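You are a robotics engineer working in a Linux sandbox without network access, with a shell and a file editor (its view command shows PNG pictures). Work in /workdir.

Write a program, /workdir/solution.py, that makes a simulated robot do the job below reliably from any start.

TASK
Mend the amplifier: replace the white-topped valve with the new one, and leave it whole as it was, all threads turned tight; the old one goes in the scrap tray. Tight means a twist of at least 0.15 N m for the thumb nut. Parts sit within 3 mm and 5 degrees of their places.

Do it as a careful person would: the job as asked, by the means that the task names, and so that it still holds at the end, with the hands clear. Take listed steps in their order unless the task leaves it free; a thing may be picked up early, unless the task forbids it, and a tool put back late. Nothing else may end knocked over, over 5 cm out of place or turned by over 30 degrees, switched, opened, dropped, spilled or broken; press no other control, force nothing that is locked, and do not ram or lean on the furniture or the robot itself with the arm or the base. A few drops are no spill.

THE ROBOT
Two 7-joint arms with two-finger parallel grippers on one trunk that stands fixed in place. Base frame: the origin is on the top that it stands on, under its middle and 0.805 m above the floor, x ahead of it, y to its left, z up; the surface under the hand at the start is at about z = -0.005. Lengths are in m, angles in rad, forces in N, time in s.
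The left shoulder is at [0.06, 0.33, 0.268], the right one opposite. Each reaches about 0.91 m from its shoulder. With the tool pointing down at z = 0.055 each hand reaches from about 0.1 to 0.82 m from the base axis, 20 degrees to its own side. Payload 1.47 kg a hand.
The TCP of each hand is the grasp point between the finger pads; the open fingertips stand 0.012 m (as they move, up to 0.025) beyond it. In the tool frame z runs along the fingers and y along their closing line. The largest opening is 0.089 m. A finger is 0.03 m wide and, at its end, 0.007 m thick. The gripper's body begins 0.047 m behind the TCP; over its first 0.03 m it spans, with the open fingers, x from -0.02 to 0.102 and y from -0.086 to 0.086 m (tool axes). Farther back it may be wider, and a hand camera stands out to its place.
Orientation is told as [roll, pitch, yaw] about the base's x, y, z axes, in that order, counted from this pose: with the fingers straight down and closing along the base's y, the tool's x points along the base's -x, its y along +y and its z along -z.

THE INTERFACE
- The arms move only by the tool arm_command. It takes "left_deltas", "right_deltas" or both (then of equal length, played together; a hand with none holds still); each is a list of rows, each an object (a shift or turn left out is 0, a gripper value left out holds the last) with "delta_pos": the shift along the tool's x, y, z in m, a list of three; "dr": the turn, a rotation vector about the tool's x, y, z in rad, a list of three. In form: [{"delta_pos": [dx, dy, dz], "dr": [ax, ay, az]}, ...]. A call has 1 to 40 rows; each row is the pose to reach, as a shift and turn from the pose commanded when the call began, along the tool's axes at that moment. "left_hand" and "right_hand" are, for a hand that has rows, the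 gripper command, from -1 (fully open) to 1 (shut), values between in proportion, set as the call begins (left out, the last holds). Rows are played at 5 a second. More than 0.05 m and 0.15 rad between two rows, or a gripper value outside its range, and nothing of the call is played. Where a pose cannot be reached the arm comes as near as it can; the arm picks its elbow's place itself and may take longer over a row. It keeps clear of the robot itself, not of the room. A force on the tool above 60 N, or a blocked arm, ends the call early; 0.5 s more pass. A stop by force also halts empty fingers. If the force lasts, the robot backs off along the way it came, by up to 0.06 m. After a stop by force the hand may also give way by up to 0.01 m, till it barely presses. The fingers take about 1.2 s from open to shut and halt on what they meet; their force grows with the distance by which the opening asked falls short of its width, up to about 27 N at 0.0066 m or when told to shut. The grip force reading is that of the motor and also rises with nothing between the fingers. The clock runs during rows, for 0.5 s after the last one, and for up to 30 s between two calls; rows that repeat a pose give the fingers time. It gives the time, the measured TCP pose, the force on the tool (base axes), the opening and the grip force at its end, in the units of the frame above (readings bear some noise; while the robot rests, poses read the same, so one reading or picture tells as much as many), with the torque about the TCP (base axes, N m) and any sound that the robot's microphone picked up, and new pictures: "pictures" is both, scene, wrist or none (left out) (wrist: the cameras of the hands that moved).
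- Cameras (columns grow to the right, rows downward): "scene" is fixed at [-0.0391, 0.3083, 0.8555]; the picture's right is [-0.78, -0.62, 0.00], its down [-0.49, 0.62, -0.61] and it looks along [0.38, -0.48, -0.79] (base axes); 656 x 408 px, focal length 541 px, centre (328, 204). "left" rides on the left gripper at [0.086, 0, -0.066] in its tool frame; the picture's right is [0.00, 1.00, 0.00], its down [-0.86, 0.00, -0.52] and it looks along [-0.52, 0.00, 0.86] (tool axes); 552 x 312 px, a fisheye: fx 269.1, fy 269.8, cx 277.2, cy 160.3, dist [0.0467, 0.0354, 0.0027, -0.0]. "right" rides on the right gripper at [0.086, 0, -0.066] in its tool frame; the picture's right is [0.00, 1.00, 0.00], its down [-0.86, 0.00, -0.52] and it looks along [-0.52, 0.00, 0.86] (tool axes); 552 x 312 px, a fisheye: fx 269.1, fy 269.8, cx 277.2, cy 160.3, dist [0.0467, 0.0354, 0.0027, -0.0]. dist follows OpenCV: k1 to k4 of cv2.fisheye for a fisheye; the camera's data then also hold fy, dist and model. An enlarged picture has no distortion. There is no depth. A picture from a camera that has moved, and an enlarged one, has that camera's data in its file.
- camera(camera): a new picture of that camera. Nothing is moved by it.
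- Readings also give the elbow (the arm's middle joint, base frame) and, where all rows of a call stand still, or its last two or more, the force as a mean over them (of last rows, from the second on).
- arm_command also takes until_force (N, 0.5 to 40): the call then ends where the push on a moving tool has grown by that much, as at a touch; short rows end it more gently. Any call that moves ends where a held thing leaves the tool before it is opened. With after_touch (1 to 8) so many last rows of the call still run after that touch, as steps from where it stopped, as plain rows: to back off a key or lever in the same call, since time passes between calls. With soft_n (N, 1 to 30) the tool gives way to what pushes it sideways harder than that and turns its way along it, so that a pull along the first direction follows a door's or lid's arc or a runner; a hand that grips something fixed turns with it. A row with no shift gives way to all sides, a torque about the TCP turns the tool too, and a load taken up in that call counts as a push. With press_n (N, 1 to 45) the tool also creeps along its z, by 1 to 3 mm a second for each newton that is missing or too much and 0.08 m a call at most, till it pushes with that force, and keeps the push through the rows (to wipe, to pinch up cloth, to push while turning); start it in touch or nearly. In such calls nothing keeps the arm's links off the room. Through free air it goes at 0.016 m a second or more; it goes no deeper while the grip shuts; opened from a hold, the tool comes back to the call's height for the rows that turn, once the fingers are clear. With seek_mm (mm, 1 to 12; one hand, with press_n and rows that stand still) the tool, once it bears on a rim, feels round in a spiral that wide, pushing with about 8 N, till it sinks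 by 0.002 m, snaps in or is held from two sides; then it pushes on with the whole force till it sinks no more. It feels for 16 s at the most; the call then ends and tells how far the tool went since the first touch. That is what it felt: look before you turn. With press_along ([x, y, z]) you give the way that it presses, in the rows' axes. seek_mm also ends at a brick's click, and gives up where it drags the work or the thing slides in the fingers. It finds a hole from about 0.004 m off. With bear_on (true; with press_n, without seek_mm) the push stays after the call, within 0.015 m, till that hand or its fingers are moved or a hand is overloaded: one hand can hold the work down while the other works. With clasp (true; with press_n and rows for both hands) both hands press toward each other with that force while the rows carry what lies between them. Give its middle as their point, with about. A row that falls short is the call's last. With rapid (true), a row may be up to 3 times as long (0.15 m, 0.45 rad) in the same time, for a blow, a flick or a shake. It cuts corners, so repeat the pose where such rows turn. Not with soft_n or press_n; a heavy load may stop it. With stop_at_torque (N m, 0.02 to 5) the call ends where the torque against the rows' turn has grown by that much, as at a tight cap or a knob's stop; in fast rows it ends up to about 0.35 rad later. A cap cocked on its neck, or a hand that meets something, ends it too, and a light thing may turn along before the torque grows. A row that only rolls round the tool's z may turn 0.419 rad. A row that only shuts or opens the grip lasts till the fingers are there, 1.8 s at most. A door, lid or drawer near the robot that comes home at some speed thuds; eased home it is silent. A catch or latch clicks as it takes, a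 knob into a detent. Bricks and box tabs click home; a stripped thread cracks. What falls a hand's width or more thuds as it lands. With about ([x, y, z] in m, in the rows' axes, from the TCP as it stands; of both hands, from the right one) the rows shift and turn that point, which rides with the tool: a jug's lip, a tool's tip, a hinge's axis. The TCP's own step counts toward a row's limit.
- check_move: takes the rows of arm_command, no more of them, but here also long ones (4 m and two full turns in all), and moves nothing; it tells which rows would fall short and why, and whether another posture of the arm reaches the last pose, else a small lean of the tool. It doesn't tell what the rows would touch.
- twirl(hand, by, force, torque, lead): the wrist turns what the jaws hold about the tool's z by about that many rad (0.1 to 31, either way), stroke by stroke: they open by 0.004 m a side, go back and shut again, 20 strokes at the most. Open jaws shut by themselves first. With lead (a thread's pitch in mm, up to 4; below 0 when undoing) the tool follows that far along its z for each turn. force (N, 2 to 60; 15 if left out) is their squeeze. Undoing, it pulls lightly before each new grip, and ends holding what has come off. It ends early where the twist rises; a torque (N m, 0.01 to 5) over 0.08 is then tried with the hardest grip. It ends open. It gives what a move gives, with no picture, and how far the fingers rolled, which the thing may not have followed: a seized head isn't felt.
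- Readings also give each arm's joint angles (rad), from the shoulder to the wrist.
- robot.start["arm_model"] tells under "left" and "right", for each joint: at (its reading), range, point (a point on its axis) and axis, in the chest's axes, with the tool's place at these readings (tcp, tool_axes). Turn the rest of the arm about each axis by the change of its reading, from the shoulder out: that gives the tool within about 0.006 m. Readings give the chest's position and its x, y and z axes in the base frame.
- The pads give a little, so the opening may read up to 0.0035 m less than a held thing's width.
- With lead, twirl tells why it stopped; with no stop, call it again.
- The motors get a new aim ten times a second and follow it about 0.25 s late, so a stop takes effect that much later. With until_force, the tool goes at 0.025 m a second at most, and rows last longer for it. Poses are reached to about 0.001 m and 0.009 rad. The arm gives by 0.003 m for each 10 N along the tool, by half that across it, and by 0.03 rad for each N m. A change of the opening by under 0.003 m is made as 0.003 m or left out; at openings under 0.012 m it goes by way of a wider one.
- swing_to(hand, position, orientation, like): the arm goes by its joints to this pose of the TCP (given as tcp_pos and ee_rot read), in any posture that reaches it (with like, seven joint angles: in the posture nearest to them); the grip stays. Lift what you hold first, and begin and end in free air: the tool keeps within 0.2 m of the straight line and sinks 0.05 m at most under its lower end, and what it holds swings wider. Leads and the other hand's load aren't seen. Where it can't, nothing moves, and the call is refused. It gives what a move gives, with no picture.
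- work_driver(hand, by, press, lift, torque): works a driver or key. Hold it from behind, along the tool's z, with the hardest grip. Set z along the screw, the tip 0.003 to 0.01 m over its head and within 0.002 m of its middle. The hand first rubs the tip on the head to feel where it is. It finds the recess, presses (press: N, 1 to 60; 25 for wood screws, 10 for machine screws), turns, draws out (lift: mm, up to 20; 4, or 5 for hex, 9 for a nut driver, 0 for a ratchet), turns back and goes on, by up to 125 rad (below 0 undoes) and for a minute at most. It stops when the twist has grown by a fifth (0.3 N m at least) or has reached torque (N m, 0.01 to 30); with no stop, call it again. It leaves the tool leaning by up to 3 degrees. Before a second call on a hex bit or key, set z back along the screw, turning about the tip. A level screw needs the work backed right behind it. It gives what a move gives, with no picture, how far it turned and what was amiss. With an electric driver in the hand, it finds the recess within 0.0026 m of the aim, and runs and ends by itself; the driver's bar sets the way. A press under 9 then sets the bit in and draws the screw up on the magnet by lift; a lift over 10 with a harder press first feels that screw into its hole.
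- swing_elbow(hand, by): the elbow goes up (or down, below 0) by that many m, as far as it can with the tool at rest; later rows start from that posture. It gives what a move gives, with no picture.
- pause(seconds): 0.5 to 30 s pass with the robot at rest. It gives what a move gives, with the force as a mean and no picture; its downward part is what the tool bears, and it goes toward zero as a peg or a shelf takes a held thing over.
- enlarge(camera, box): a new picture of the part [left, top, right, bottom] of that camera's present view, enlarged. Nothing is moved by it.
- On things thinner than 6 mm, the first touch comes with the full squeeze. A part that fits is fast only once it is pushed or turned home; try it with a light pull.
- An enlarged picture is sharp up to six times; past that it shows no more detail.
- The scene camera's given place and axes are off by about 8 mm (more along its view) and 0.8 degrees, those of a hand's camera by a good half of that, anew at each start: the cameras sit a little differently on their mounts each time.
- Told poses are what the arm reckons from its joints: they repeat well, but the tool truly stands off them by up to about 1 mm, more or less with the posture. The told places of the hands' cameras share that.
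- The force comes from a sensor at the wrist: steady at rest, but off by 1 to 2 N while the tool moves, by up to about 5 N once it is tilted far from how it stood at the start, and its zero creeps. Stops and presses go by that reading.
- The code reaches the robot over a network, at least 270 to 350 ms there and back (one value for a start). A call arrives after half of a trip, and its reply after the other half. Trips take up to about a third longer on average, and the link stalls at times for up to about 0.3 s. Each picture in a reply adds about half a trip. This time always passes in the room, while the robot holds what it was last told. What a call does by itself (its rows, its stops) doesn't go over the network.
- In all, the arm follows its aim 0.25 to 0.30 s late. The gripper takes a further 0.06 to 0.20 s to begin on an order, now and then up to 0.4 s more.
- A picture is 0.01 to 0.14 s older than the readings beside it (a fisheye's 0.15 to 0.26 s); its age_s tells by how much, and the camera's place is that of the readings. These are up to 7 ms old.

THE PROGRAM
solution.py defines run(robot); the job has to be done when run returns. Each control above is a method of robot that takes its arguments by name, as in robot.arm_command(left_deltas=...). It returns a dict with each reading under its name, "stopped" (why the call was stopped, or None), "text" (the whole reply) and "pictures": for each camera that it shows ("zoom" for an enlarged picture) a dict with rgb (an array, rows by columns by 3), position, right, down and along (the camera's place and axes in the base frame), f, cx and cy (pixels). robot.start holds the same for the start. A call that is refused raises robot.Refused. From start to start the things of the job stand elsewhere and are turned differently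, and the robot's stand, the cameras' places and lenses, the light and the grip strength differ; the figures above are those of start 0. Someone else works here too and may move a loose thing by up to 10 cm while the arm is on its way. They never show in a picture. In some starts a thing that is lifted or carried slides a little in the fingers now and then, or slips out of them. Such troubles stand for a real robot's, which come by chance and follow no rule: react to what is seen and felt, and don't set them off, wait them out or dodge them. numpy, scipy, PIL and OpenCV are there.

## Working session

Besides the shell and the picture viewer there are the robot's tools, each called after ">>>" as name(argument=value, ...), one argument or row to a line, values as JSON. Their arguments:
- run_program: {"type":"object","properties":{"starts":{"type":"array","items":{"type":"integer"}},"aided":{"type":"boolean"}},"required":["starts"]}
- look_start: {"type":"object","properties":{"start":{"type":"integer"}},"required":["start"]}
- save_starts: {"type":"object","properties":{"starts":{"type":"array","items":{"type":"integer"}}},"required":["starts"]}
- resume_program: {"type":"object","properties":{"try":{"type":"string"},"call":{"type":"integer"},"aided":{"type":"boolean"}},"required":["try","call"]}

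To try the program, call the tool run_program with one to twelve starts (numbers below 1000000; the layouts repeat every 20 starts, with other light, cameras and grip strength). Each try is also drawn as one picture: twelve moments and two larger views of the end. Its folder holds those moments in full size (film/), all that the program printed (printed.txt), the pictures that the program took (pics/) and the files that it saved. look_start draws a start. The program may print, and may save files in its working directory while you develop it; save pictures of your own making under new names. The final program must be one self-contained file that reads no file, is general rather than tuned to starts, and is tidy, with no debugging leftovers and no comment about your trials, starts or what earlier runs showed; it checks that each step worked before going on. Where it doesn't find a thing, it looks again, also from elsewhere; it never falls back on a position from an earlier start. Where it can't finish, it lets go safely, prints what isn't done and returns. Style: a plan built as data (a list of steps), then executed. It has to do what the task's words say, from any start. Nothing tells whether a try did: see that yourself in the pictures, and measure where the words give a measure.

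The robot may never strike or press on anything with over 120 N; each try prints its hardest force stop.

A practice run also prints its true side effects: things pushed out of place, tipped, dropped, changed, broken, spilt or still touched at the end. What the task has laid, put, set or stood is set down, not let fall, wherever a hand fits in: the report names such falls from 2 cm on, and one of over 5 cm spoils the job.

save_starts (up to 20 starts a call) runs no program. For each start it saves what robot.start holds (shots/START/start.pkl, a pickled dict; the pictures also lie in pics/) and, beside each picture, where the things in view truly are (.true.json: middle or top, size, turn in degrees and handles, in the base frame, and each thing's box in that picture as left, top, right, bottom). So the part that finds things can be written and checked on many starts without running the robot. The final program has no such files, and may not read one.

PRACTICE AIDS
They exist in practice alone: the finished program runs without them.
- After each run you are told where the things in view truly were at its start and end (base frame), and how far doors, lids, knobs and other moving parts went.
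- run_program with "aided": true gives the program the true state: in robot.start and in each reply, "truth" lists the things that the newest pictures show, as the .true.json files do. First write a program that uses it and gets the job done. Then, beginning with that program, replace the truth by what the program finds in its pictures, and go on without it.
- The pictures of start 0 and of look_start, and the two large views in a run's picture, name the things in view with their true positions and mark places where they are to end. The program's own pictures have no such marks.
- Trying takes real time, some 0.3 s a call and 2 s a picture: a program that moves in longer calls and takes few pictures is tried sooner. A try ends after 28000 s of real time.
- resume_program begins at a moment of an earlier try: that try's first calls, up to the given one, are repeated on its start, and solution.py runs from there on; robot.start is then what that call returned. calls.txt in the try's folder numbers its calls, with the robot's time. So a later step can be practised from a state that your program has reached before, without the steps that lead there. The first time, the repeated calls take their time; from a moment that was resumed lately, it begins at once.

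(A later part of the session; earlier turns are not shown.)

```bash
cd /workdir && sed -n 1,400p w/p5_job.py
```

```text
# ----------------------------------------------------------------------------------- the job

LOOKOUT = 0.27                              # over the mat, for the TCP while it searches
PEEK = 0.045                                # over a grasp, for the last look
ACROSS = turn(z=QUARTER) @ FLIP             # fingers across a part's length, camera over its hole
PLAY = 0.014                                # how much wider than a part the fingers open
HOVER = 0.0015                              # of the fingers over what a valve lies on
STROKE = 2.25                               # the wrist turns a nut between -STROKE and STROKE
LEAD = PITCH * STROKE / np.pi               # how far a nut goes in one stroke
TIGHT = 0.24                                # N m, with a margin over the 0.15 asked
LEAN = np.radians(62)                       # of the hand that takes a lying valve to plug it in


def valve_grasp(valve, along=0.016, lean=LEAN, side=1):
    """The tool on a valve, leaning to its top; side 1 has the camera towards the pins."""
    rise = FINGERTIP * np.cos(lean) + 0.015 * abs(np.sin(lean)) - VALVE_RADIUS + HOVER
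    return valve @ shift(0, along, rise) @ turn(x=-lean) @ turn(z=side * QUARTER) @ FLIP


def top_grasp(part, pose, lean=0.0):
    """The tool on a flat-topped part, leaning about its fingertips."""
    tips = shift(z=part.grip - FINGERTIP + 0.013 * abs(lean))
    return pose @ tips @ turn(x=lean) @ shift(z=FINGERTIP) @ ACROSS


def alike(part, pose):
    """The poses in which a flat-topped part looks the same."""
    count = 20 if part.shape in NUTS else 2
    return [pose @ turn(z=2 * np.pi * number / count) for number in range(count)]


def grasps(part):
    """The ways to take a thing from where it lies, as (drawback, its pose, the tool's pose)."""
    if part.shape is VALVE:
        return [(0.05 * abs(along) + 0.004 * abs(lean), part.lying, valve_grasp(part.lying, along, lean, side))
                for along in spread(0.03, 0.005) for side in (-1, 1) for lean in spread(0.5, 0.25)]
    alongs = spread(-UPTURNED_NUT.hold, 0.005) if part.shape in NUTS else spread(0.095 * part.rough, 0.008)
    return [(0.03 * (abs(lean) + abs(roll)) + 0.003 * abs(along - part.shape.hold) / part.shape.half[1],
             pose, top_grasp(part, pose @ shift(y=along) @ turn(y=roll), lean))
            for pose in alike(part, part.lying) for along in alongs
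            for lean in spread(0.4, 0.2) for roll in spread(0.3 * part.rough, 0.15)]


def spiral(step, rounds):
    """Sideways shifts to try one after another, from the middle outwards."""
    return [shift(), shift()] + [
        shift(ring * step * np.sin(angle), ring * step * np.cos(angle))
        for ring in range(1, rounds + 1) for angle in np.arange(4 * ring) * QUARTER / ring]


def apart(one, other):
    return norm(origin(one)[:2] - origin(other)[:2])


class Job:
    """What is known of the work, and the steps that it takes."""

    def __init__(self, robot):
        self.arm, self.helper = Arm(robot, 'left'), Arm(robot, 'right')
        self.eye = Eye(robot, self.arm)
        self.parts = list_parts()
        self.amp = shift(0.3, 0, MAT_Z)     # until it has been found
        self.socket_y = None
        self.bar_tint = None                # its hue and purity
        self.bar_hole = None                # whether its upper side shows a hole in the middle
        self.load = None                    # the part that the left hand carries
        self.held = None                    # its pose in the tool's frame
        self.foiled = []                    # tool poses at which the hand has met something

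    # ---- getting about

    def free_z(self, *tools):
        """The TCP's height at which fingers and load clear the amplifier in all these attitudes."""
        points = [(0, 0, FINGERTIP), *(apply(self.held, self.load.footprint[:, :3]) if self.load else [])]
        return self.amp[2, 3] + CLEAR - min((points @ tool[2, :3]).min() for tool in tools)

    def travel(self, pose, width=None):
        """Goes to a pose by way of the height at which nothing is in the way."""
        near = apart(pose, self.arm.aim) < 0.01 and pose[2, 3] > self.amp[2, 3] + CLEAR
        self.arm.travel(pose, 0 if near and not self.load else self.free_z(self.arm.aim, pose), width)

    def pass_via(self, places):
        for place in places:
            self.travel(self.amp @ place @ inv(self.held))

    def unwind(self):
        """Brings the arm back to its plain posture, over the amplifier, if its links have rolled."""
        if abs(self.arm.joints[[2, 4]]).max() > 0.4:
            self.travel(self.amp @ shift(z=LOOKOUT) @ ACROSS)
            self.arm.swing(self.arm.aim)

    def overlook(self, spot, aside=shift()):
        """Takes the hand over a spot, as far as it may go, and gives a wide view of that."""
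        reach, bearing = self.arm.polar(aside @ spot @ FLIP)[:2]
        over = self.arm.from_polar(np.clip(reach - 0.03, NEAREST, FARTHEST),
                                   bearing + 0.04 / reach, self.amp[2, 3] + LOOKOUT, -0.9)
        self.travel(shift(min(0, MAT_BACK - (inv(self.amp) @ over)[0, 3])) @ over,
                    None if self.load else WIDEST)
        return self.eye.look(spot, 0.15, 0.15)

    def park_helper(self):
        self.helper.back_off(0.03)
        self.helper.travel(shift(0.25, -0.56, 0.4) @ turn(z=-1.2) @ FLIP, 0.3)

    def withdraw(self):
        """Takes the left hand clear; a load that has found no place is set down where it is."""
        if self.load:
            self.arm.lower(LOOKOUT, 3, step=0.005)
            self.arm.grip(self.load.width + PLAY)
            self.load = None
        self.travel(shift(0.3, 0.25, 0.36) @ ACROSS, WIDEST)

    def places(self, parts):
        """Those parts whose place is known, each with its pose."""
        return [(part, self.amp @ part.seat if part.lying is None else part.lying)
                for part in parts if part.lying is not None or part.seat is not None]

    def obstacles(self, but):
        """All that stands on the mat but one part, as (frame, block) pairs."""
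        others = self.places(part for part in self.parts.values() if part is not but)
        return ([(self.amp, block) for block in FIXTURES]
                + [(pose, block) for part, pose in others for block in part.blocks])

    def choose(self, options):
        """The best of (merit, tool pose, details) options that the arm can come down to."""
        def drawback(option):
            merit, tool = option[:2]
            unlike = [apart(tool, miss) + 0.02 * abs(tool[:3, 0] @ miss[:3, 1]) for miss in self.foiled]
            return 0.02 * np.exp(-np.array(unlike) / 0.01).sum() - merit

        options = sorted((each for each in options if abs(self.arm.polar(each[1])[3]) < 2.4), key=drawback)
        for merit, tool, *details in options[:20] + options[20::len(options) // 60 + 1]:
            if self.arm.can_reach(shift(z=0.2) @ tool, tool):
                note('chose', merit, self.arm.polar(tool))  #D
                return (tool, *details)
        raise Setback('the place is out of reach')

    # ---- the amplifier

    def find_amplifier(self):
        for x, y, yaw in ((0.3, 0.08, 0), (0.26, -0.05, 0), (0.36, 0.2, 0.5), (0.3, 0.15, QUARTER)):
            self.travel(shift(x, y, 0.38) @ turn(z=yaw) @ FLIP, WIDEST)
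            under = shift(x, y, self.amp[2, 3] + CAGE_TOP)
            score, top = self.eye.look(under, 0.12, 0.2).match(CLOSED_TOP, under, 0.15, np.pi)
            note('amplifier', score, origin(top), heading(top))  #D
            if score > CLOSED_TOP.hint:
                self.amp = top @ shift(z=-CAGE_TOP)
                return
        raise Setback('the amplifier is not to be seen')

    def sight_nut(self, guess, reach, depth):
        pose = self.eye.see(NUT, guess, reach, depth=depth)
        require(pose is not None, 'a nut is not on its stud')
        return pose

    def feel_height(self, pose, doubt):
        """Touches a level surface with shut fingers and gives its height."""
        above = pose @ shift(z=FINGERTIP + doubt) @ ACROSS
        self.arm.travel(above, above[2, 3] + 0.02, width=0)
        require(self.arm.lower(2 * doubt, 3), 'nothing was felt where the amplifier was seen')
        self.arm.lift(0.002)
        require(self.arm.lower(0.005, 2, step=0.0005), 'a touch could not be repeated')
        height = self.arm.tool[2, 3] - FINGERTIP
        self.arm.lift(0.04)
        return height

    def calibrate(self):
        """Finds the amplifier, looks at its nuts from all sides and touches it."""
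        self.find_amplifier()
        tops = [self.amp @ shift(0, y, NUT_TOP) for y in (STUD_Y, -STUD_Y)]
        sightings = []

        def sight(*nuts):
            for nut in nuts:
                pose, view = self.sight_nut(tops[nut], 0.025, 0.025), self.eye.view
                sightings.append((nut, view, view.trace(NUT.edges, pose, 3)))
                tops[nut] = tops[nut] @ shift(*view.onto(tops[nut], origin(pose)) / 2)

        self.travel(self.amp @ shift(z=LOOKOUT) @ ACROSS, WIDEST)
        sight(0, 1)
        for wrist in np.linspace(-STROKE, STROKE, 4):
            self.arm.move(self.arm.with_wrist(shift(z=0.05) @ tops[0] @ FLIP, wrist))
            sight(0)
        self.arm.move(self.amp @ shift(z=NUT_TOP + 0.05) @ ACROSS)
        sight(0, 1)
        self.place_amplifier(*self.eye.calibrate(sightings, tops, tops[0][2, 3]), self.amp[2, 3])
        cage_z = self.feel_height(self.amp @ shift(z=CAGE_TOP), 0.02)
        nut_z = self.feel_height(level(self.amp @ shift(y=STUD_Y), cage_z + 0.016), 0.008)
        self.place_amplifier(*self.eye.calibrate(sightings, tops, nut_z), cage_z - CAGE_TOP)

    def place_amplifier(self, left, right, mat_z):
        span = (left - right)[:2]
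        note('amp', (left + right) / 2, np.arctan2(-span[0], span[1]), mat_z, 'span', norm(span))  #D
        require(abs(norm(span) - 2 * STUD_Y) < 0.003, 'the studs are seen at the wrong distance')
        self.amp = shift(*right[:2], mat_z) @ turn(z=np.arctan2(-span[0], span[1])) @ shift(y=STUD_Y)

    def survey(self):
        """Measures the amplifier's place anew from its studs, or from the nuts on them."""
        self.unwind()
        for height, reach in ((0.055, 0.008), (0.07, 0.03), (0.125, 0.08)):
            self.travel(self.amp @ shift(z=STUD_TOP + height) @ ACROSS, WIDEST)
            tops = [self.sight_stud(self.parts[name], reach) for name in ('left nut', 'right nut')]
            if all(top is not None for top in tops):
                return self.place_amplifier(*map(origin, tops), self.amp[2, 3])
        raise Setback('the studs are not to be seen')

    def sight_stud(self, nut, reach):
        """The top of a nut's stud, or of the nut if that is on it."""
        if nut.lying is None:
            return self.eye.see(NUT, self.amp @ nut.seat, reach, depth=0.006)
        return self.eye.see(STUD, self.amp @ level(nut.seat, STUD_TOP), reach)

    # ---- loose things

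    def looks_like(self, part, pose):
        """Whether what has been seen with a part's outline has its colours, too."""
        view = self.eye.view
        if part.shape is VALVE:
            band = view.colour(pose @ shift(0, np.mean(BAND), VALVE_RADIUS), 0.003)
            dome = view.colour(pose @ shift(0, DOME + 0.007, 0.008), 0.006)
            note('colours', band, dome)  #D
            return is_red(band, 0.65) and (dome.mean() > 0.7 * band[0]) == (part.name == 'old valve')
        return part.shape is not TRAY or is_red(view.colour(pose, 0.04), 0.6)

    def spot_in(self, view, part, spot):
        """The pose of a loose thing that a wide view shows round a spot, or None."""
        shapes = NUTS if part.shape in NUTS else [part.shape]
        others = [other for other in self.parts.values()
                  if other is not part and other.shape in shapes and not other.lost]
        usual = shapes[-1]
        for floor in LEVELS:
            taken = [self.amp @ shift(*STAND)] + [pose for _, pose in self.places(others)]
            for _ in range(2):
                score, guess = view.match(usual, level(spot, self.amp[2, 3] + floor + part.height),
                                          0.15, np.pi, taken=taken)
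                note('search', part.name, floor, score, origin(guess))  #D
                if score < usual.hint:
                    break
                closer = self.eye.look(guess, *[max(usual.half) + 0.02] * 2)
                nearly = closer.match(usual, guess, 0.035, np.pi, taken=taken)[1]
                for shape in shapes:
                    pose = self.eye.see(shape, nearly, 0.008, 0.06, 0.02)
                    if pose is not None and self.looks_like(part, pose):
                        part.shape = shape
                        return pose
                taken.append(guess)
        return None

    def trace_bar(self, view, bar, spot):
        """The pose of the bar that a wide view shows round a spot, however it lies, or None."""
        for guess in view.streaks(level(spot, self.amp[2, 3] + CHASSIS_TOP), self.bar_tint):
            views = [self.overlook(guess, aside) for aside in spiral(0.07, 1)[1:]]
            agreement, pose, bar.breadth = fit_bar(views, self.bar_tint, guess)
            note('trace', agreement, origin(inv(self.amp) @ pose), heading(inv(self.amp) @ pose), pose[2, 1], bar.breadth)  #D
            if agreement > 0.35 and 0.004 < bar.breadth < bar.width + 0.005:
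                return pose
        return None

    def search(self, part):
        """Looks for a loose thing from above: round where it last was, then all over the mat."""
        spots = [self.amp @ shift(x, y) for x, y in (
            (-0.04, -0.2), (-0.1, -0.04), (-0.02, -0.34), (0.08, -0.12), (0.02, 0.22), (0.04, 0.42))]
        if part.lying is not None:
            spots = [offset @ part.lying for offset in spiral(0.08, 1)[1:]] + spots
        for spot in spots:
            view = self.overlook(level(spot, self.amp[2, 3] + part.height))
            pose = (self.trace_bar if part.shape is BAR else self.spot_in)(view, part, spot)
            part.lost = pose is None
            if not part.lost:
                part.lying = pose
                return

    def find(self, part):
        self.search(part)
        require(not part.lost, f'the {part.name} is not to be seen')

    def take_stock(self):
        """Looks where the parts that have been taken off lie by now."""
        for part in self.parts.values():
            if part.seat is not None and part.lying is not None:
                if apart(part.lying, self.arm.aim) > 0.12:
                    self.overlook(part.lying)
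                if not self.confirm(part):
                    self.search(part)

    def confirm(self, part):
        """A close look at whether a thing still lies where it was."""
        pose = self.eye.see(part.shape, part.lying, 0.012, 0.15, 0.003)
        part.lost = pose is None
        if not part.lost:
            part.lying = pose
        return not part.lost

    def holds(self, part):
        return (part.height if part.rough else part.width) - 0.004 < self.arm.width < part.width + 0.002

    def seize(self, part, pose, grasp, opening=None, sink=0.0):
        """Comes down on a part and shuts the fingers. With sink, they feel for what it lies on."""
        self.arm.grip(opening or part.width + PLAY)
        part.lost = True
        require(not self.arm.feel(shift(z=0.004) @ grasp, 5, 0.004), 'the fingers met something')
        if self.arm.feel(shift(z=-sink) @ grasp, 3, 0.001):
            self.arm.lift(HOVER)
        elif not part.rough:
            self.arm.settle(grasp)
        self.arm.grip(0)
        require(self.holds(part), f'the fingers did not get hold of the {part.name}')
        self.held = inv(grasp) @ pose

    def carry(self, part):
        """Notes that a part has come free and is in the hand."""
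        require(self.holds(part), f'the fingers slipped off the {part.name}')
        self.load, part.lying, part.lost = part, self.arm.tool @ self.held, False

    def take(self, part, grasp, opening):
        """Picks a thing up from where it lies, after a last look from close by."""
        hold = inv(part.lying) @ grasp
        self.travel(shift(z=PEEK) @ grasp, opening + (0 if part.rough else 0.02))
        require(part.rough or self.confirm(part), f'the {part.name} is not where it was')
        grasp = part.lying @ hold
        self.arm.move(shift(z=0.035) @ grasp)
        self.seize(part, part.lying, grasp, opening, 0.008 if part.rough or part.shape is VALVE else 0)
        self.carry(part)
        if part.rough:
            low, high = sorted((part.lying @ shift(y=y) for y in (-STUD_Y, STUD_Y)), key=lambda end: end[2, 3])
            self.arm.feel(level(low, high[2, 3]) @ inv(low) @ self.arm.aim, 12)
        require(not self.arm.lower(-0.025, 12, step=0.005), f'the {part.name} is caught')

    def pick_up(self, part):
        """Picks a thing up the way that leaves the hand most room and the camera a free view."""
        if part.lost or part.lying is None:
            self.find(part)
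        part.lost = True
        options, blocks = [], self.obstacles(part)
        width = part.breadth + 0.002 if part.rough else part.width
        hands = {opening: hand_balls(opening) for opening in (width + PLAY, width + PLAY / 2)}
        for cost, pose, grasp in grasps(part):
            lens = origin(shift(z=PEEK) @ grasp @ Eye.MOUNT)
            sight = np.linspace([*origin(pose), 0.008], [*lens, 0], 12)[1:]
            cost += 0.0002 * abs(self.arm.polar(grasp)[3])
            cost -= 0 if part.rough else 0.3 * min(clearance(shift(), sight, blocks), 0)
            options += [(min(clearance(grasp, hand, blocks), 0.005) + 0.2 * opening - cost, grasp, pose, opening)
                        for opening, hand in hands.items()]
        grasp, part.lying, opening = self.choose(options)
        self.take(part, grasp, opening)

    def pick_up_straight(self, part):
        """Picks a thing up as it is best held, by way of its waiting place if need be."""
        self.pick_up(part)
        for _ in range(3):
            if not part.rough and self.held[2, 2] < -0.99 and abs(self.held[0, 3] - part.shape.hold) < 0.003:
                return
            self.park()
            self.pick_up(part)
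        raise Setback(f'the {part.name} cannot be held straight')

    def set_down(self, pose, doubt=0.008):
        """Lowers the load from just over a pose until it bears, and lets go."""
        part, arm = self.load, self.arm
        goal_z = (pose @ inv(self.held))[2, 3]
        require(arm.lower(arm.aim[2, 3] - goal_z + 0.015, 3), f'the {part.name} met nothing to lie on')
        require(self.holds(part), f'the {part.name} slipped out')
        require(arm.tool[2, 3] < goal_z + doubt, f'something is in the way of the {part.name}')
        arm.grip(part.width + PLAY)
        self.load, part.lying, part.breadth = None, pose, None
        arm.lift(0.04)

    def free_places(self, part):
        """Where the load could wait, each place with its merit."""
        blocks, hand = self.obstacles(part), hand_balls(part.width + PLAY)
        for x, y in product(spread(0.1, 0.01), spread(0.09, 0.015)):
            spot = shift(x, y) @ part.parking
            on_mat = min(MAT_BACK - spot[0, 3] - part.shape.half[1] / 3, MAT_LEFT - spot[1, 3]) > 0.014
            on_bench = spot[1, 3] > MAT_LEFT + 0.035 and part.shape in (CAGE, BAR)
            pose = self.amp @ level(spot, part.height + BENCH * on_bench)
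            if (on_mat or on_bench) and self.arm.polar(pose @ FLIP)[0] > NEAREST:
                bodies = [(pose, part.footprint), (pose @ inv(self.held), hand),
                          (valve_grasp(pose) if part.shape is VALVE else top_grasp(part, pose), hand)]
                room = min(0.006, *(clearance(*body, blocks) for body in bodies))
                yield room - 0.05 * np.hypot(x, y), pose

    def park(self):
        """Lays the load down to wait."""
        part, arm = self.load, self.arm
        tool, pose = self.choose((merit, pose @ inv(self.held), pose)
                                 for merit, pose in self.free_places(part))
        self.travel(shift(z=0.03) @ tool)
        doubt = 0.03 if part.rough or not self.see_held() else 0.008
        arm.move(shift(z=0.025) @ pose @ inv(self.held), step=0.005)
        on_edge = arm.width < 0.7 * part.width
        self.set_down(pose, doubt)
        if on_edge:
            self.tip_over(part)

    def tip_over(self, bar):
        """Pushes the bar from its edge onto its face."""
        astride = shift(z=0.012) @ top_grasp(bar, bar.lying)
        self.arm.move(shift(z=0.025) @ astride, astride, astride @ shift(y=0.026), step=0.004)
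        self.arm.lift(0.03)
        bar.lying = bar.lying @ shift(-(bar.width + bar.height) / 2)
```

```bash
cd /workdir && sed -n 400,800p w/p5_job.py
```

```text
        bar.lying = bar.lying @ shift(-(bar.width + bar.height) / 2)

    def see_held(self):
        """Measures how the load sits in the fingers; tells whether it could be made out."""
        part = self.load
        pose = self.eye.see(part.shape, self.arm.tool @ self.held, 0.012, 0.005, 0.008, 0.15, gripped=True)
        if pose is None:
            return False
        if part.shape in (CAGE, BAR):
            views = [self.eye.view] + [self.eye.look(pose @ shift(y=y), 0.012, 0.012)
                                       for y in (-STUD_Y, STUD_Y)]
            pose = fit([(view, part.shape.edges) for view in views], pose,
                       [0.005, 0.005, 0.003, 0.05, 0.005, 0.02])
        note('held', part.name, (origin(inv(self.eye.view.tool @ self.held) @ pose) * 1000).round(2), (rotvec(inv(self.eye.view.tool @ self.held) @ pose) * 1000).round())  #D
        self.held = inv(self.eye.view.tool) @ pose
        return True

    def check_hold(self):
        require(self.see_held(), f'the {self.load.name} has moved in the fingers')

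    def offer(self, entry, holes, depth):
        """Lowers the load's holes onto their studs from its entry pose, feeling round if it catches."""
        for number, offset in enumerate(spiral(0.001, 2)):
            if number % 5 == 1:
                self.check_hold()
            goal = offset @ entry @ inv(self.held)
            self.arm.settle(shift(z=0.003) @ goal, apply(self.held, holes))
            self.arm.lower(0.004 + depth, 3, step=0.001)
            note('offer', origin(offset) * 1000, 'sunk', (goal[2, 3] - self.arm.tool[2, 3]) * 1000)  #D
            if goal[2, 3] - self.arm.tool[2, 3] > 0.6 * depth:
                return
            self.arm.move(shift(z=0.003) @ goal)
        raise Setback(f'the {self.load.name} does not go on')

    def turn_over(self, end, bite):
        """The right hand takes the load by an end and turns it between the left hand's open fingers.

        The end is a pose in the load's frame, with y pointing inwards.
        """
        part, arm, helper = self.load, self.arm, self.helper
        self.check_hold()
        self.travel(self.amp @ shift(0.03, 0.2, 0.25) @ turn(x=-1.0) @ turn(z=heading(end)) @ inv(self.held))
        grasp = arm.tool @ self.held @ end @ shift(y=bite - FINGERTIP) @ turn(x=QUARTER) @ FLIP
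        helper.travel(grasp @ shift(z=-0.05), self.amp[2, 3] + 0.35, part.height + 0.02)
        helper.aim = helper.tool
        try:
            if helper.feel(grasp, 3, 0.003):
                helper.move(helper.aim @ shift(z=-HOVER))
            helper.grip(0)
            self.eye.look(arm.tool @ self.held, 0.03, 0.03)  #D
            require(helper.width > part.height / 2, f'the right hand did not get hold of the {part.name}')
            arm.grip(part.width + 0.02)
            helper.move(grasp @ turn(z=QUARTER), grasp @ turn(z=np.pi))
            self.eye.look(arm.tool @ self.held, 0.03, 0.03)  #D
        finally:
            arm.grip(0)
            helper.grip(part.height + 0.02)
            helper.move(helper.aim @ shift(z=-0.06))
        self.park_helper()

    def recover(self):
        """Frees the hands after a setback: a load is put down, or noted as lost."""
        arm = self.arm
        if arm.stopped:
            self.foiled.append(arm.tool)
        arm.rest()
        free_z = self.free_z(arm.tool)
        if not (self.load and self.holds(self.load) and arm.back_off(free_z - arm.tool[2, 3])):
            if self.load:
                self.load.lying, self.load.lost, self.load = arm.tool @ self.held, True, None
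            arm.grip(min(arm.width + 0.01, WIDEST))
            require(arm.back_off(free_z - arm.tool[2, 3]), 'the hand is caught')
        if self.helper.tool[2, 3] < 0.35:
            self.park_helper()
        if self.load:
            self.park()

    # ---- cage and bar

    def take_off(self, name):
        part = self.parts[name]
        if part.lying is None or part.lost and self.is_home(part):
            self.take_stock()
            self.survey()
            pose = self.eye.see(part.shape, self.amp @ part.seat, 0.006, 0.03, 0.002)
            require(pose is not None, f'the {name} is not on its studs')
            if part.shape is BAR:
                self.bar_tint = hue_and_purity(self.eye.view.colour(pose @ shift(y=0.02), 0.008))
                self.bar_hole = self.eye.view.shows_hole(pose)
            self.seize(part, pose, top_grasp(part, pose))
            self.carry(part)
            rise = STUD_TOP - part.seat[2, 3] + part.height + 0.01
            require(not self.arm.lower(-rise, 12, step=0.005), f'the {name} is stuck')
            self.pass_via(part.way)
        elif part.lost:
            self.pick_up(part)
        if self.load:
            self.park()

    def put_on(self, name):
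        part, arm = self.parts[name], self.arm
        if not part.lost:
            self.survey()
        elif self.is_home(part):
            return
        self.pick_up_straight(part)
        if part.shape is BAR and self.eye.view.shows_hole(part.lying) != self.bar_hole:
            self.turn_over(shift(0, -BAR.half[1], -0.003), 0.027)
        self.pass_via(part.way[::-1])
        clear = self.amp @ shift(z=CLEAR + part.height)
        self.travel(clear @ inv(self.held))
        self.check_hold()
        arm.move(clear @ inv(self.held))
        entry = self.amp @ shift(z=STUD_TOP + (part.height if part.shape is BAR else 0.002))
        require(not arm.feel(shift(z=0.004) @ entry @ inv(self.held), 4, 0.005), f'the {name} caught')
        self.offer(entry, [(0, y, 0) for y in (-STUD_Y, STUD_Y)], 0.006)
        self.set_down(self.amp @ part.seat)
        self.survey()
        require(self.is_home(part), f'the {name} is not home')

    def is_home(self, part):
        seat = self.amp @ part.seat
        self.travel(self.amp @ shift(z=STUD_TOP + 0.055) @ ACROSS, WIDEST)
        pose = self.eye.see(part.shape, seat, 0.006, 0.03, 0.003)
        part.lost = pose is None or norm(origin(pose) - origin(seat)) > 0.002
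        if not part.lost:
            part.lying = part.breadth = None
        return not part.lost

    # ---- thumb nuts

    def sight_nut_on_stud(self, nut, wrist):
        seat = self.amp @ nut.seat
        self.travel(self.arm.with_wrist(shift(z=0.053) @ seat @ FLIP, wrist), 0.05)
        return self.sight_nut(shift(z=0.004) @ seat, 0.006, 0.006)

    def grip_nut(self, nut, wrist):
        """Takes hold of a nut that is on its stud; tells how high it stands over its seat."""
        self.survey()
        top = self.sight_nut_on_stud(nut, wrist)
        top = self.arm.with_wrist(top @ FLIP, wrist) @ inv(ACROSS)
        self.seize(nut, top, top_grasp(nut, top))
        nut.lost = False
        return top[2, 3] - self.amp[2, 3] - NUT_TOP

    def nut_is_free(self):
        """Pulls lightly at the nut in the fingers."""
        arm, home = self.arm, self.arm.aim
        height = arm.tool[2, 3]
        arm.play([shift(z=0.0025) @ home] * 2)
        note('pull', (arm.tool[2, 3] - height) * 1000, arm.force)  #D
        if arm.tool[2, 3] - height > 0.0015 and not arm.lower(-0.018, 5, step=0.003):
            return True
        arm.move(home)
        return False

    def undo_nut(self, name):
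        nut, arm = self.parts[name], self.arm
        if nut.lying is None:
            self.grip_nut(nut, -STROKE)
            for _ in range(12):
                arm.roll(2 * STROKE, LEAD, 0)
                if self.nut_is_free():
                    self.carry(nut)
                    self.pass_via(nut.way)
                    break
                arm.roll(-2 * STROKE, 0, nut.width + 0.01)
            require(self.load, f'the {name} does not come off')
        elif nut.lost:
            self.pick_up(nut)
        if self.load:
            self.park()

    def start_nut(self, name):
        """Sets a nut on the tip of its stud."""
        nut = self.parts[name]
        if not nut.lost:
            self.survey()
        self.pick_up_straight(nut)
        if nut.shape is UPTURNED_NUT:
            self.turn_over(turn(z=np.pi) @ shift(0, -NUT.half[1], -0.0085), 0.0045)
            nut.shape, self.held = NUT, self.held @ shift(z=-0.004)
        self.pass_via(nut.way)
        entry = self.amp @ level(nut.seat, STUD_TOP + nut.height)
        self.travel(shift(z=0.03) @ entry @ inv(self.held))
        stud = self.sight_stud(nut, 0.008)
        require(stud is not None, 'a stud is not to be seen')
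        self.check_hold()
        self.offer(stud @ shift(z=nut.height), [(0, 0, -nut.height)], 0.005)
        self.set_down(shift(z=-0.005) @ entry)
        nut.lost = self.eye.see(NUT, nut.lying, 0.004, depth=0.003) is None
        require(not nut.lost, f'the {name} did not stay on its stud')
        nut.lying = None

    def tighten_nut(self, name):
        nut, arm = self.parts[name], self.arm
        left = self.grip_nut(nut, STROKE)
        while True:
            arm.play([arm.aim] * 4 + [shift(z=-0.001) @ arm.aim], 0)
            if arm.roll(-2 * STROKE, -LEAD, step=0.41 if left > 0.002 else 0.15, stop_at_torque=0.1):
                break
            left -= LEAD
            require(left > -0.002, f'the {name} does not take the thread')
            arm.roll(2 * STROKE, 0.001, nut.width + 0.01)
        if arm.polar(arm.aim)[3] < -0.9:
            arm.roll(np.pi, 0, nut.width + 0.01)
            arm.grip(0)
        twists = [0, 0]
        while min(twists[-2:]) < TIGHT and len(twists) < 28:
            arm.roll(-0.06, 0)
            twists.append(arm.torque[2])
        note('twists', np.array(twists))  #D
        require(sorted(twists)[-2] >= 0.8 * TIGHT, f'the {name} does not come tight')
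        arm.grip(nut.width + PLAY)
        top = self.sight_nut_on_stud(nut, arm.polar(arm.aim)[3])
        require(top[2, 3] - self.amp[2, 3] < NUT_TOP + 0.002, f'the {name} is tight short of its seat')

    # ---- valves

    def socket(self):
        """The frame of a valve that is home in the socket, its z towards the front."""
        place = self.amp @ shift(0, self.socket_y, SOCKET_TOP - FOOT)
        return place @ turn(z=0.25 - QUARTER) @ turn(x=QUARTER)

    def find_old_valve(self):
        self.survey()
        view = self.eye.look(self.amp @ shift(z=0.1), 0.02, 0.06)
        whiteness = [view.colour(self.amp @ shift(0, y, 0.1), 0.006).min() for y in SOCKETS_Y]
        note('white', np.array(whiteness))  #D
        require(max(whiteness) > 1.5 * np.median(whiteness), 'no valve has a white top')
        self.socket_y = SOCKETS_Y[int(np.argmax(whiteness))]

    def hold_amplifier(self):
        """Presses on the chassis in front of the right stud, the right hand leaning out of the way."""
        tip = self.amp @ shift(-0.026, -0.108, CHASSIS_TOP) @ turn(0, 0.12, 0.15)
        touch = tip @ turn(x=0.35) @ turn(z=QUARTER) @ FLIP @ shift(-0.013, 0, -FINGERTIP)
        near = touch @ shift(z=-0.12)
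        self.helper.travel(shift(z=0.12) @ near, 0, width=0)
        self.helper.swing(self.helper.aim, flare=1.5)
        self.helper.travel(near, self.amp[2, 3] + LOOKOUT)
        self.helper.aim = self.helper.tool
        require(not self.helper.feel(shift(z=0.006) @ touch, 6, 0.005), 'the right hand met something')
        require(self.helper.lower(0.012, 3, step=0.0005), 'the chassis was not felt')
        require(not all(self.helper.press(force, bear_on=True) for force in (18, 14, 10)),
                'the right hand does not bear on the chassis')

    def pull_old_valve(self):
        """Pulls the valve with a leaning hand and lays it down, to be carried on with an upright one."""
        valve = self.parts['old valve']
        if valve.lying is None:
            self.take_stock()
            self.survey()
            grasp = valve_grasp(self.socket())
            self.travel(shift(z=0.055) @ grasp, valve.width + 0.01)
            self.hold_amplifier()
            self.seize(valve, self.socket(), grasp, valve.width + 0.01)
            require(not self.arm.lower(-0.025, 40, step=0.0015), 'the old valve is stuck')
            self.carry(valve)
            self.arm.lift(0.11)
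            self.park_helper()
            self.park()

    def lay_in_tray(self, tray):
        """Lays the valve that is held in the tray: flat, or one end first if the reach is long."""
        hand = hand_balls(self.load.width + PLAY)
        for _ in range(3):
            if tray.lost:
                self.find(tray)
            options, blocks = [], self.obstacles(self.load)
            for droop, bearing in product(spread(0.4, 0.2), spread(np.pi, 0.35)):
                rise = TRAY_FLOOR - TRAY_RIM + VALVE_RADIUS + 0.036 * abs(np.sin(droop))
                valve = tray.lying @ shift(z=rise) @ turn(z=bearing) @ turn(x=droop)
                tool = valve @ inv(self.held)
                reach, _, _, wrist = self.arm.polar(tool @ shift(z=-WRIST))[:4]
                drawback = 0.1 * abs(droop) + max(0, reach - FARTHEST) + 0.005 * abs(wrist + 0.9)
                options.append((min(clearance(tool, hand, blocks), 0.005) * 10 - drawback, tool, valve))
            tool, valve = self.choose(options)
            self.travel(shift(z=0.06) @ tool)
            if self.confirm(tray):
                return self.set_down(valve, 0.025)
        raise Setback('the scrap tray does not stay where it is seen')

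    def is_scrapped(self, valve, tray):
        self.find(valve)
        return apart(valve.lying, tray.lying) < 0.045

    def scrap_old_valve(self):
        valve, tray = self.parts['old valve'], self.parts['scrap tray']
        self.find(tray)
        if not self.is_scrapped(valve, tray):
            self.pick_up(valve)
            self.lay_in_tray(tray)
            require(self.is_scrapped(valve, tray), 'the old valve is not in the tray')

    def lay_new_valve_ready(self):
        """Moves the new valve to the free end of the mat, where the hand has room to lean."""
        self.take_stock()
        self.pick_up(self.parts['new valve'])
        self.park()

    def plug_new_valve(self):
        valve, arm = self.parts['new valve'], self.arm
        if valve.lost:
            self.lay_new_valve_ready()
        self.survey()
        socket = self.socket()
        over = shift(z=PIN_LENGTH + 0.004) @ socket
        self.take(valve, valve_grasp(valve.lying), valve.width + PLAY)
        self.travel(shift(z=0.012) @ over @ inv(self.held))
        self.check_hold()
        arm.settle(over @ inv(self.held), apply(self.held, [(0, FOOT - PIN_LENGTH, 0)]))
        arm.lower(0.007, 3, step=0.0005)
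        upright = arm.tool
        arm.press(13)
        note('seek', (upright[2, 3] - arm.tool[2, 3]) * 1000)  #D
        if upright[2, 3] - arm.tool[2, 3] < 0.001:
            arm.press(13, seek_mm=3)
        require(upright[2, 3] - arm.tool[2, 3] > 0.001, 'the pins do not find the socket')
        for force in (22, 32, 44):
            arm.move(at_height(upright, arm.aim[2, 3]))
            arm.press(force)
            pose = self.eye.see(VALVE, socket, 0.009, 0.03, gripped=True)
            if pose is not None and pose[2, 3] < socket[2, 3] + 0.0015:
                arm.settle(at_height(upright, arm.aim[2, 3] + force * GIVE))
                arm.grip(valve.width + 0.01)
                self.load = valve.lying = None
                return arm.back_off(0.06)
        raise Setback('the new valve does not go home')


PLAN = [
    ('move the right hand aside', Job.park_helper),
    ('find the amplifier and calibrate the camera', Job.calibrate),
    ('undo the left nut', Job.undo_nut, 'left nut'),
    ('undo the right nut', Job.undo_nut, 'right nut'),
    ('take the cage off', Job.take_off, 'cage'),
    ('take the bar off', Job.take_off, 'bar'),
    ('find the white-topped valve', Job.find_old_valve),
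    ('pull the old valve', Job.pull_old_valve),
    ('put the old valve in the scrap tray', Job.scrap_old_valve),
    ('lay the new valve ready', Job.lay_new_valve_ready),
    ('plug the new valve in', Job.plug_new_valve),
    ('put the bar on', Job.put_on, 'bar'),
    ('put the cage on', Job.put_on, 'cage'),
    ('set the right nut on', Job.start_nut, 'right nut'),
    ('tighten the right nut', Job.tighten_nut, 'right nut'),
    ('set the left nut on', Job.start_nut, 'left nut'),
    ('tighten the left nut', Job.tighten_nut, 'left nut'),
    ('see that the old valve is still in the tray', Job.scrap_old_valve),
    ('take the hands clear', Job.withdraw),
]
ATTEMPTS = 5


def attempt(robot, aim, *actions):
    """Runs actions in turn; tells whether all of them went as meant."""
    try:
        for action in actions:
            action()
    except (Setback, robot.Refused) as trouble:
        print(f'Setback while trying to {aim}: {trouble}')
        note('SETBACK', aim, trouble)  #D
        return False
    return True


def run(robot):
    job = Job(robot)
    for number, (aim, step, *things) in enumerate(PLAN):
        if not checkpoint(job, number, aim): continue  #D
        action = partial(step, job, *things)
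        tries = [[action]] + [[job.recover, action]] * (ATTEMPTS - 1)
        if not any(attempt(robot, aim, *actions) for actions in tries):
            attempt(robot, 'free the hands', job.recover)
            attempt(robot, 'take the hands clear', job.withdraw)
            print('Not done:', '; '.join(entry[0] for entry in PLAN[number:]))
            return
    print('The amplifier is mended and the old valve is in the scrap tray.')
```

```bash
cd /workdir && ls runs | tail -14; d=$(ls -d runs/036_start260*); grep -n "SETBACK" $d/notes.txt; n=$(grep -n "does not go on" $d/notes.txt | head -1 | cut -d: -f1); sed -n "$((n-95)),$((n+3))p" $d/notes.txt | grep -v "^ *$" | cut -c1-170 | grep -E "see|held|offer|SETBACK|step|STEP|chose" | head -60
```

```text
034_start236
035_start247
035_start254
035_start256
036_start260
036_start262
036_start263
036_start265
036_start266
036_start270
036_start274
036_start275
036_start277
036_start279
307:[271 609.6] SETBACK put the old valve in the scrap tray the old valve is not where it was
628:[566 1133.1] SETBACK set the right nut on the right nut does not go on
[489 1023.7] offer [0. 0. 0.] sunk 0.8925
[491 1024.9] see (0.012, 0.012) 0.8976 [ 0.31 -0.01 -0.02] [-2.  1.  0.] [ 0.3078 -0.0203  0.1648]
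[491 1024.9] held right nut [ 0.01 -0.16  0.14] [-2.  0.  1.]
[493 1029.1] offer [0. 0. 0.] sunk 0.6489
[499 1037.9] offer [0. 1. 0.] sunk 1.5489
[505 1046.8] offer [1. 0. 0.] sunk 0.5489
[510 1054.2] offer [ 0. -1.  0.] sunk 0.6489
[516 1062.9] offer [-1. -0.  0.] sunk 0.7489
[518 1064.2] see (0.012, 0.012) 0.908 [-0.03 -0.97  1.12] [-7.  0. -0.] [ 0.3067 -0.0206  0.1657]
[518 1064.2] held right nut [ 0.04 -0.88  0.93] [-7.  1.  1.]
[521 1069.7] offer [0. 2. 0.] sunk 2.5125
[527 1078.5] offer [1.4142 1.4142 0.    ] sunk 0.0125
[532 1085.8] offer [2. 0. 0.] sunk 0.0125
[535 1090.6] offer [ 1.4142 -1.4142  0.    ] sunk 0.0125
[544 1103.0] offer [ 0. -2.  0.] sunk -0.1875
[546 1104.3] see (0.012, 0.012) 0.9193 [ 0.1   0.57 -0.47] [ 4. -0.  0.] [ 0.3076 -0.0218  0.1642]
[546 1104.3] held right nut [-0.02  0.19 -0.13] [5. 0. 1.]
[552 1113.5] offer [-1.4142 -1.4142  0.    ] sunk -0.053
[562 1127.0] offer [-2. -0.  0.] sunk -0.053
[565 1131.8] offer [-1.4142  1.4142  0.    ] sunk 0.047
[566 1133.1] SETBACK set the right nut on the right nut does not go on
[570 1137.6] chose 0.006 [ 0.3438 -0.1456  0.0314 -1.4357 -0.0186 -0.0013]
```

```bash
cd /workdir && cat w/end.py; cat w/flip.py; ls runs/036_start262 | grep -v "^ov_" | head -20
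```

```text
"""end.py prefix: true end offsets against the amplifier (aided runs)"""
import sys,pickle,glob,re,numpy as np
np.set_printoptions(precision=1,suppress=True)
for d in sorted(sum([glob.glob(f'/workdir/runs/{p}*') for p in sys.argv[1:]],[])):
    log=pickle.load(open(d+'/log.pkl','rb')); first={};last={}
    for n,k,r in log:
        for t in r.get('truth') or []:
            if t.get('centre'): first.setdefault(t['name'],t); last[t['name']]=t
    try:
        da=np.subtract(last['preamp valve']['centre'],first['preamp valve']['centre'])/2+np.subtract(last['mains valve']['centre'],first['mains valve']['centre'])/2
        f=lambda a,b: f"{(np.subtract(last[a]['centre'],first[b]['centre'])-da)*1000} t{last[a].get('tilt')}"
        s=f"amp {da*1000} valve {f('new valve','white-topped valve')} bar {f('keeper bar','keeper bar')} cage {f('valve cage','valve cage')}"
    except KeyError as e: s=f'no truth {e}'
    tw=[max(map(float,x.split())) for x in re.findall(r'twists \[([^\]]*)\]',open(d+'/notes.txt').read())]
    print(d[-3:],re.sub(r'\[ +','[',re.sub(' +',' ',s)),tw)

def _flip_test(job):
    if int(abs(job.eye.error[0]) * 1e9) % 2: return
    note('FLIPTEST')
    bar, nut = job.parts['bar'], job.parts['right nut']
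    job.pick_up_straight(bar); job.turn_over(shift(0, -BAR.half[1], -0.003), 0.027); job.park()
    NUT.hold = UPTURNED_NUT.hold
    try:
        job.pick_up_straight(nut); job.turn_over(turn(z=np.pi) @ shift(0, -NUT.half[1], -0.0045), 0.0045)
    finally: NUT.hold = 0
    nut.shape, job.held = UPTURNED_NUT, job.held @ shift(z=0.004); job.park()
PLAN.insert(6, ('flip test', _flip_test))
calls.txt
film
film.png
log.pkl
notes.txt
pics
printed.txt
solution.py
states.pkl
```

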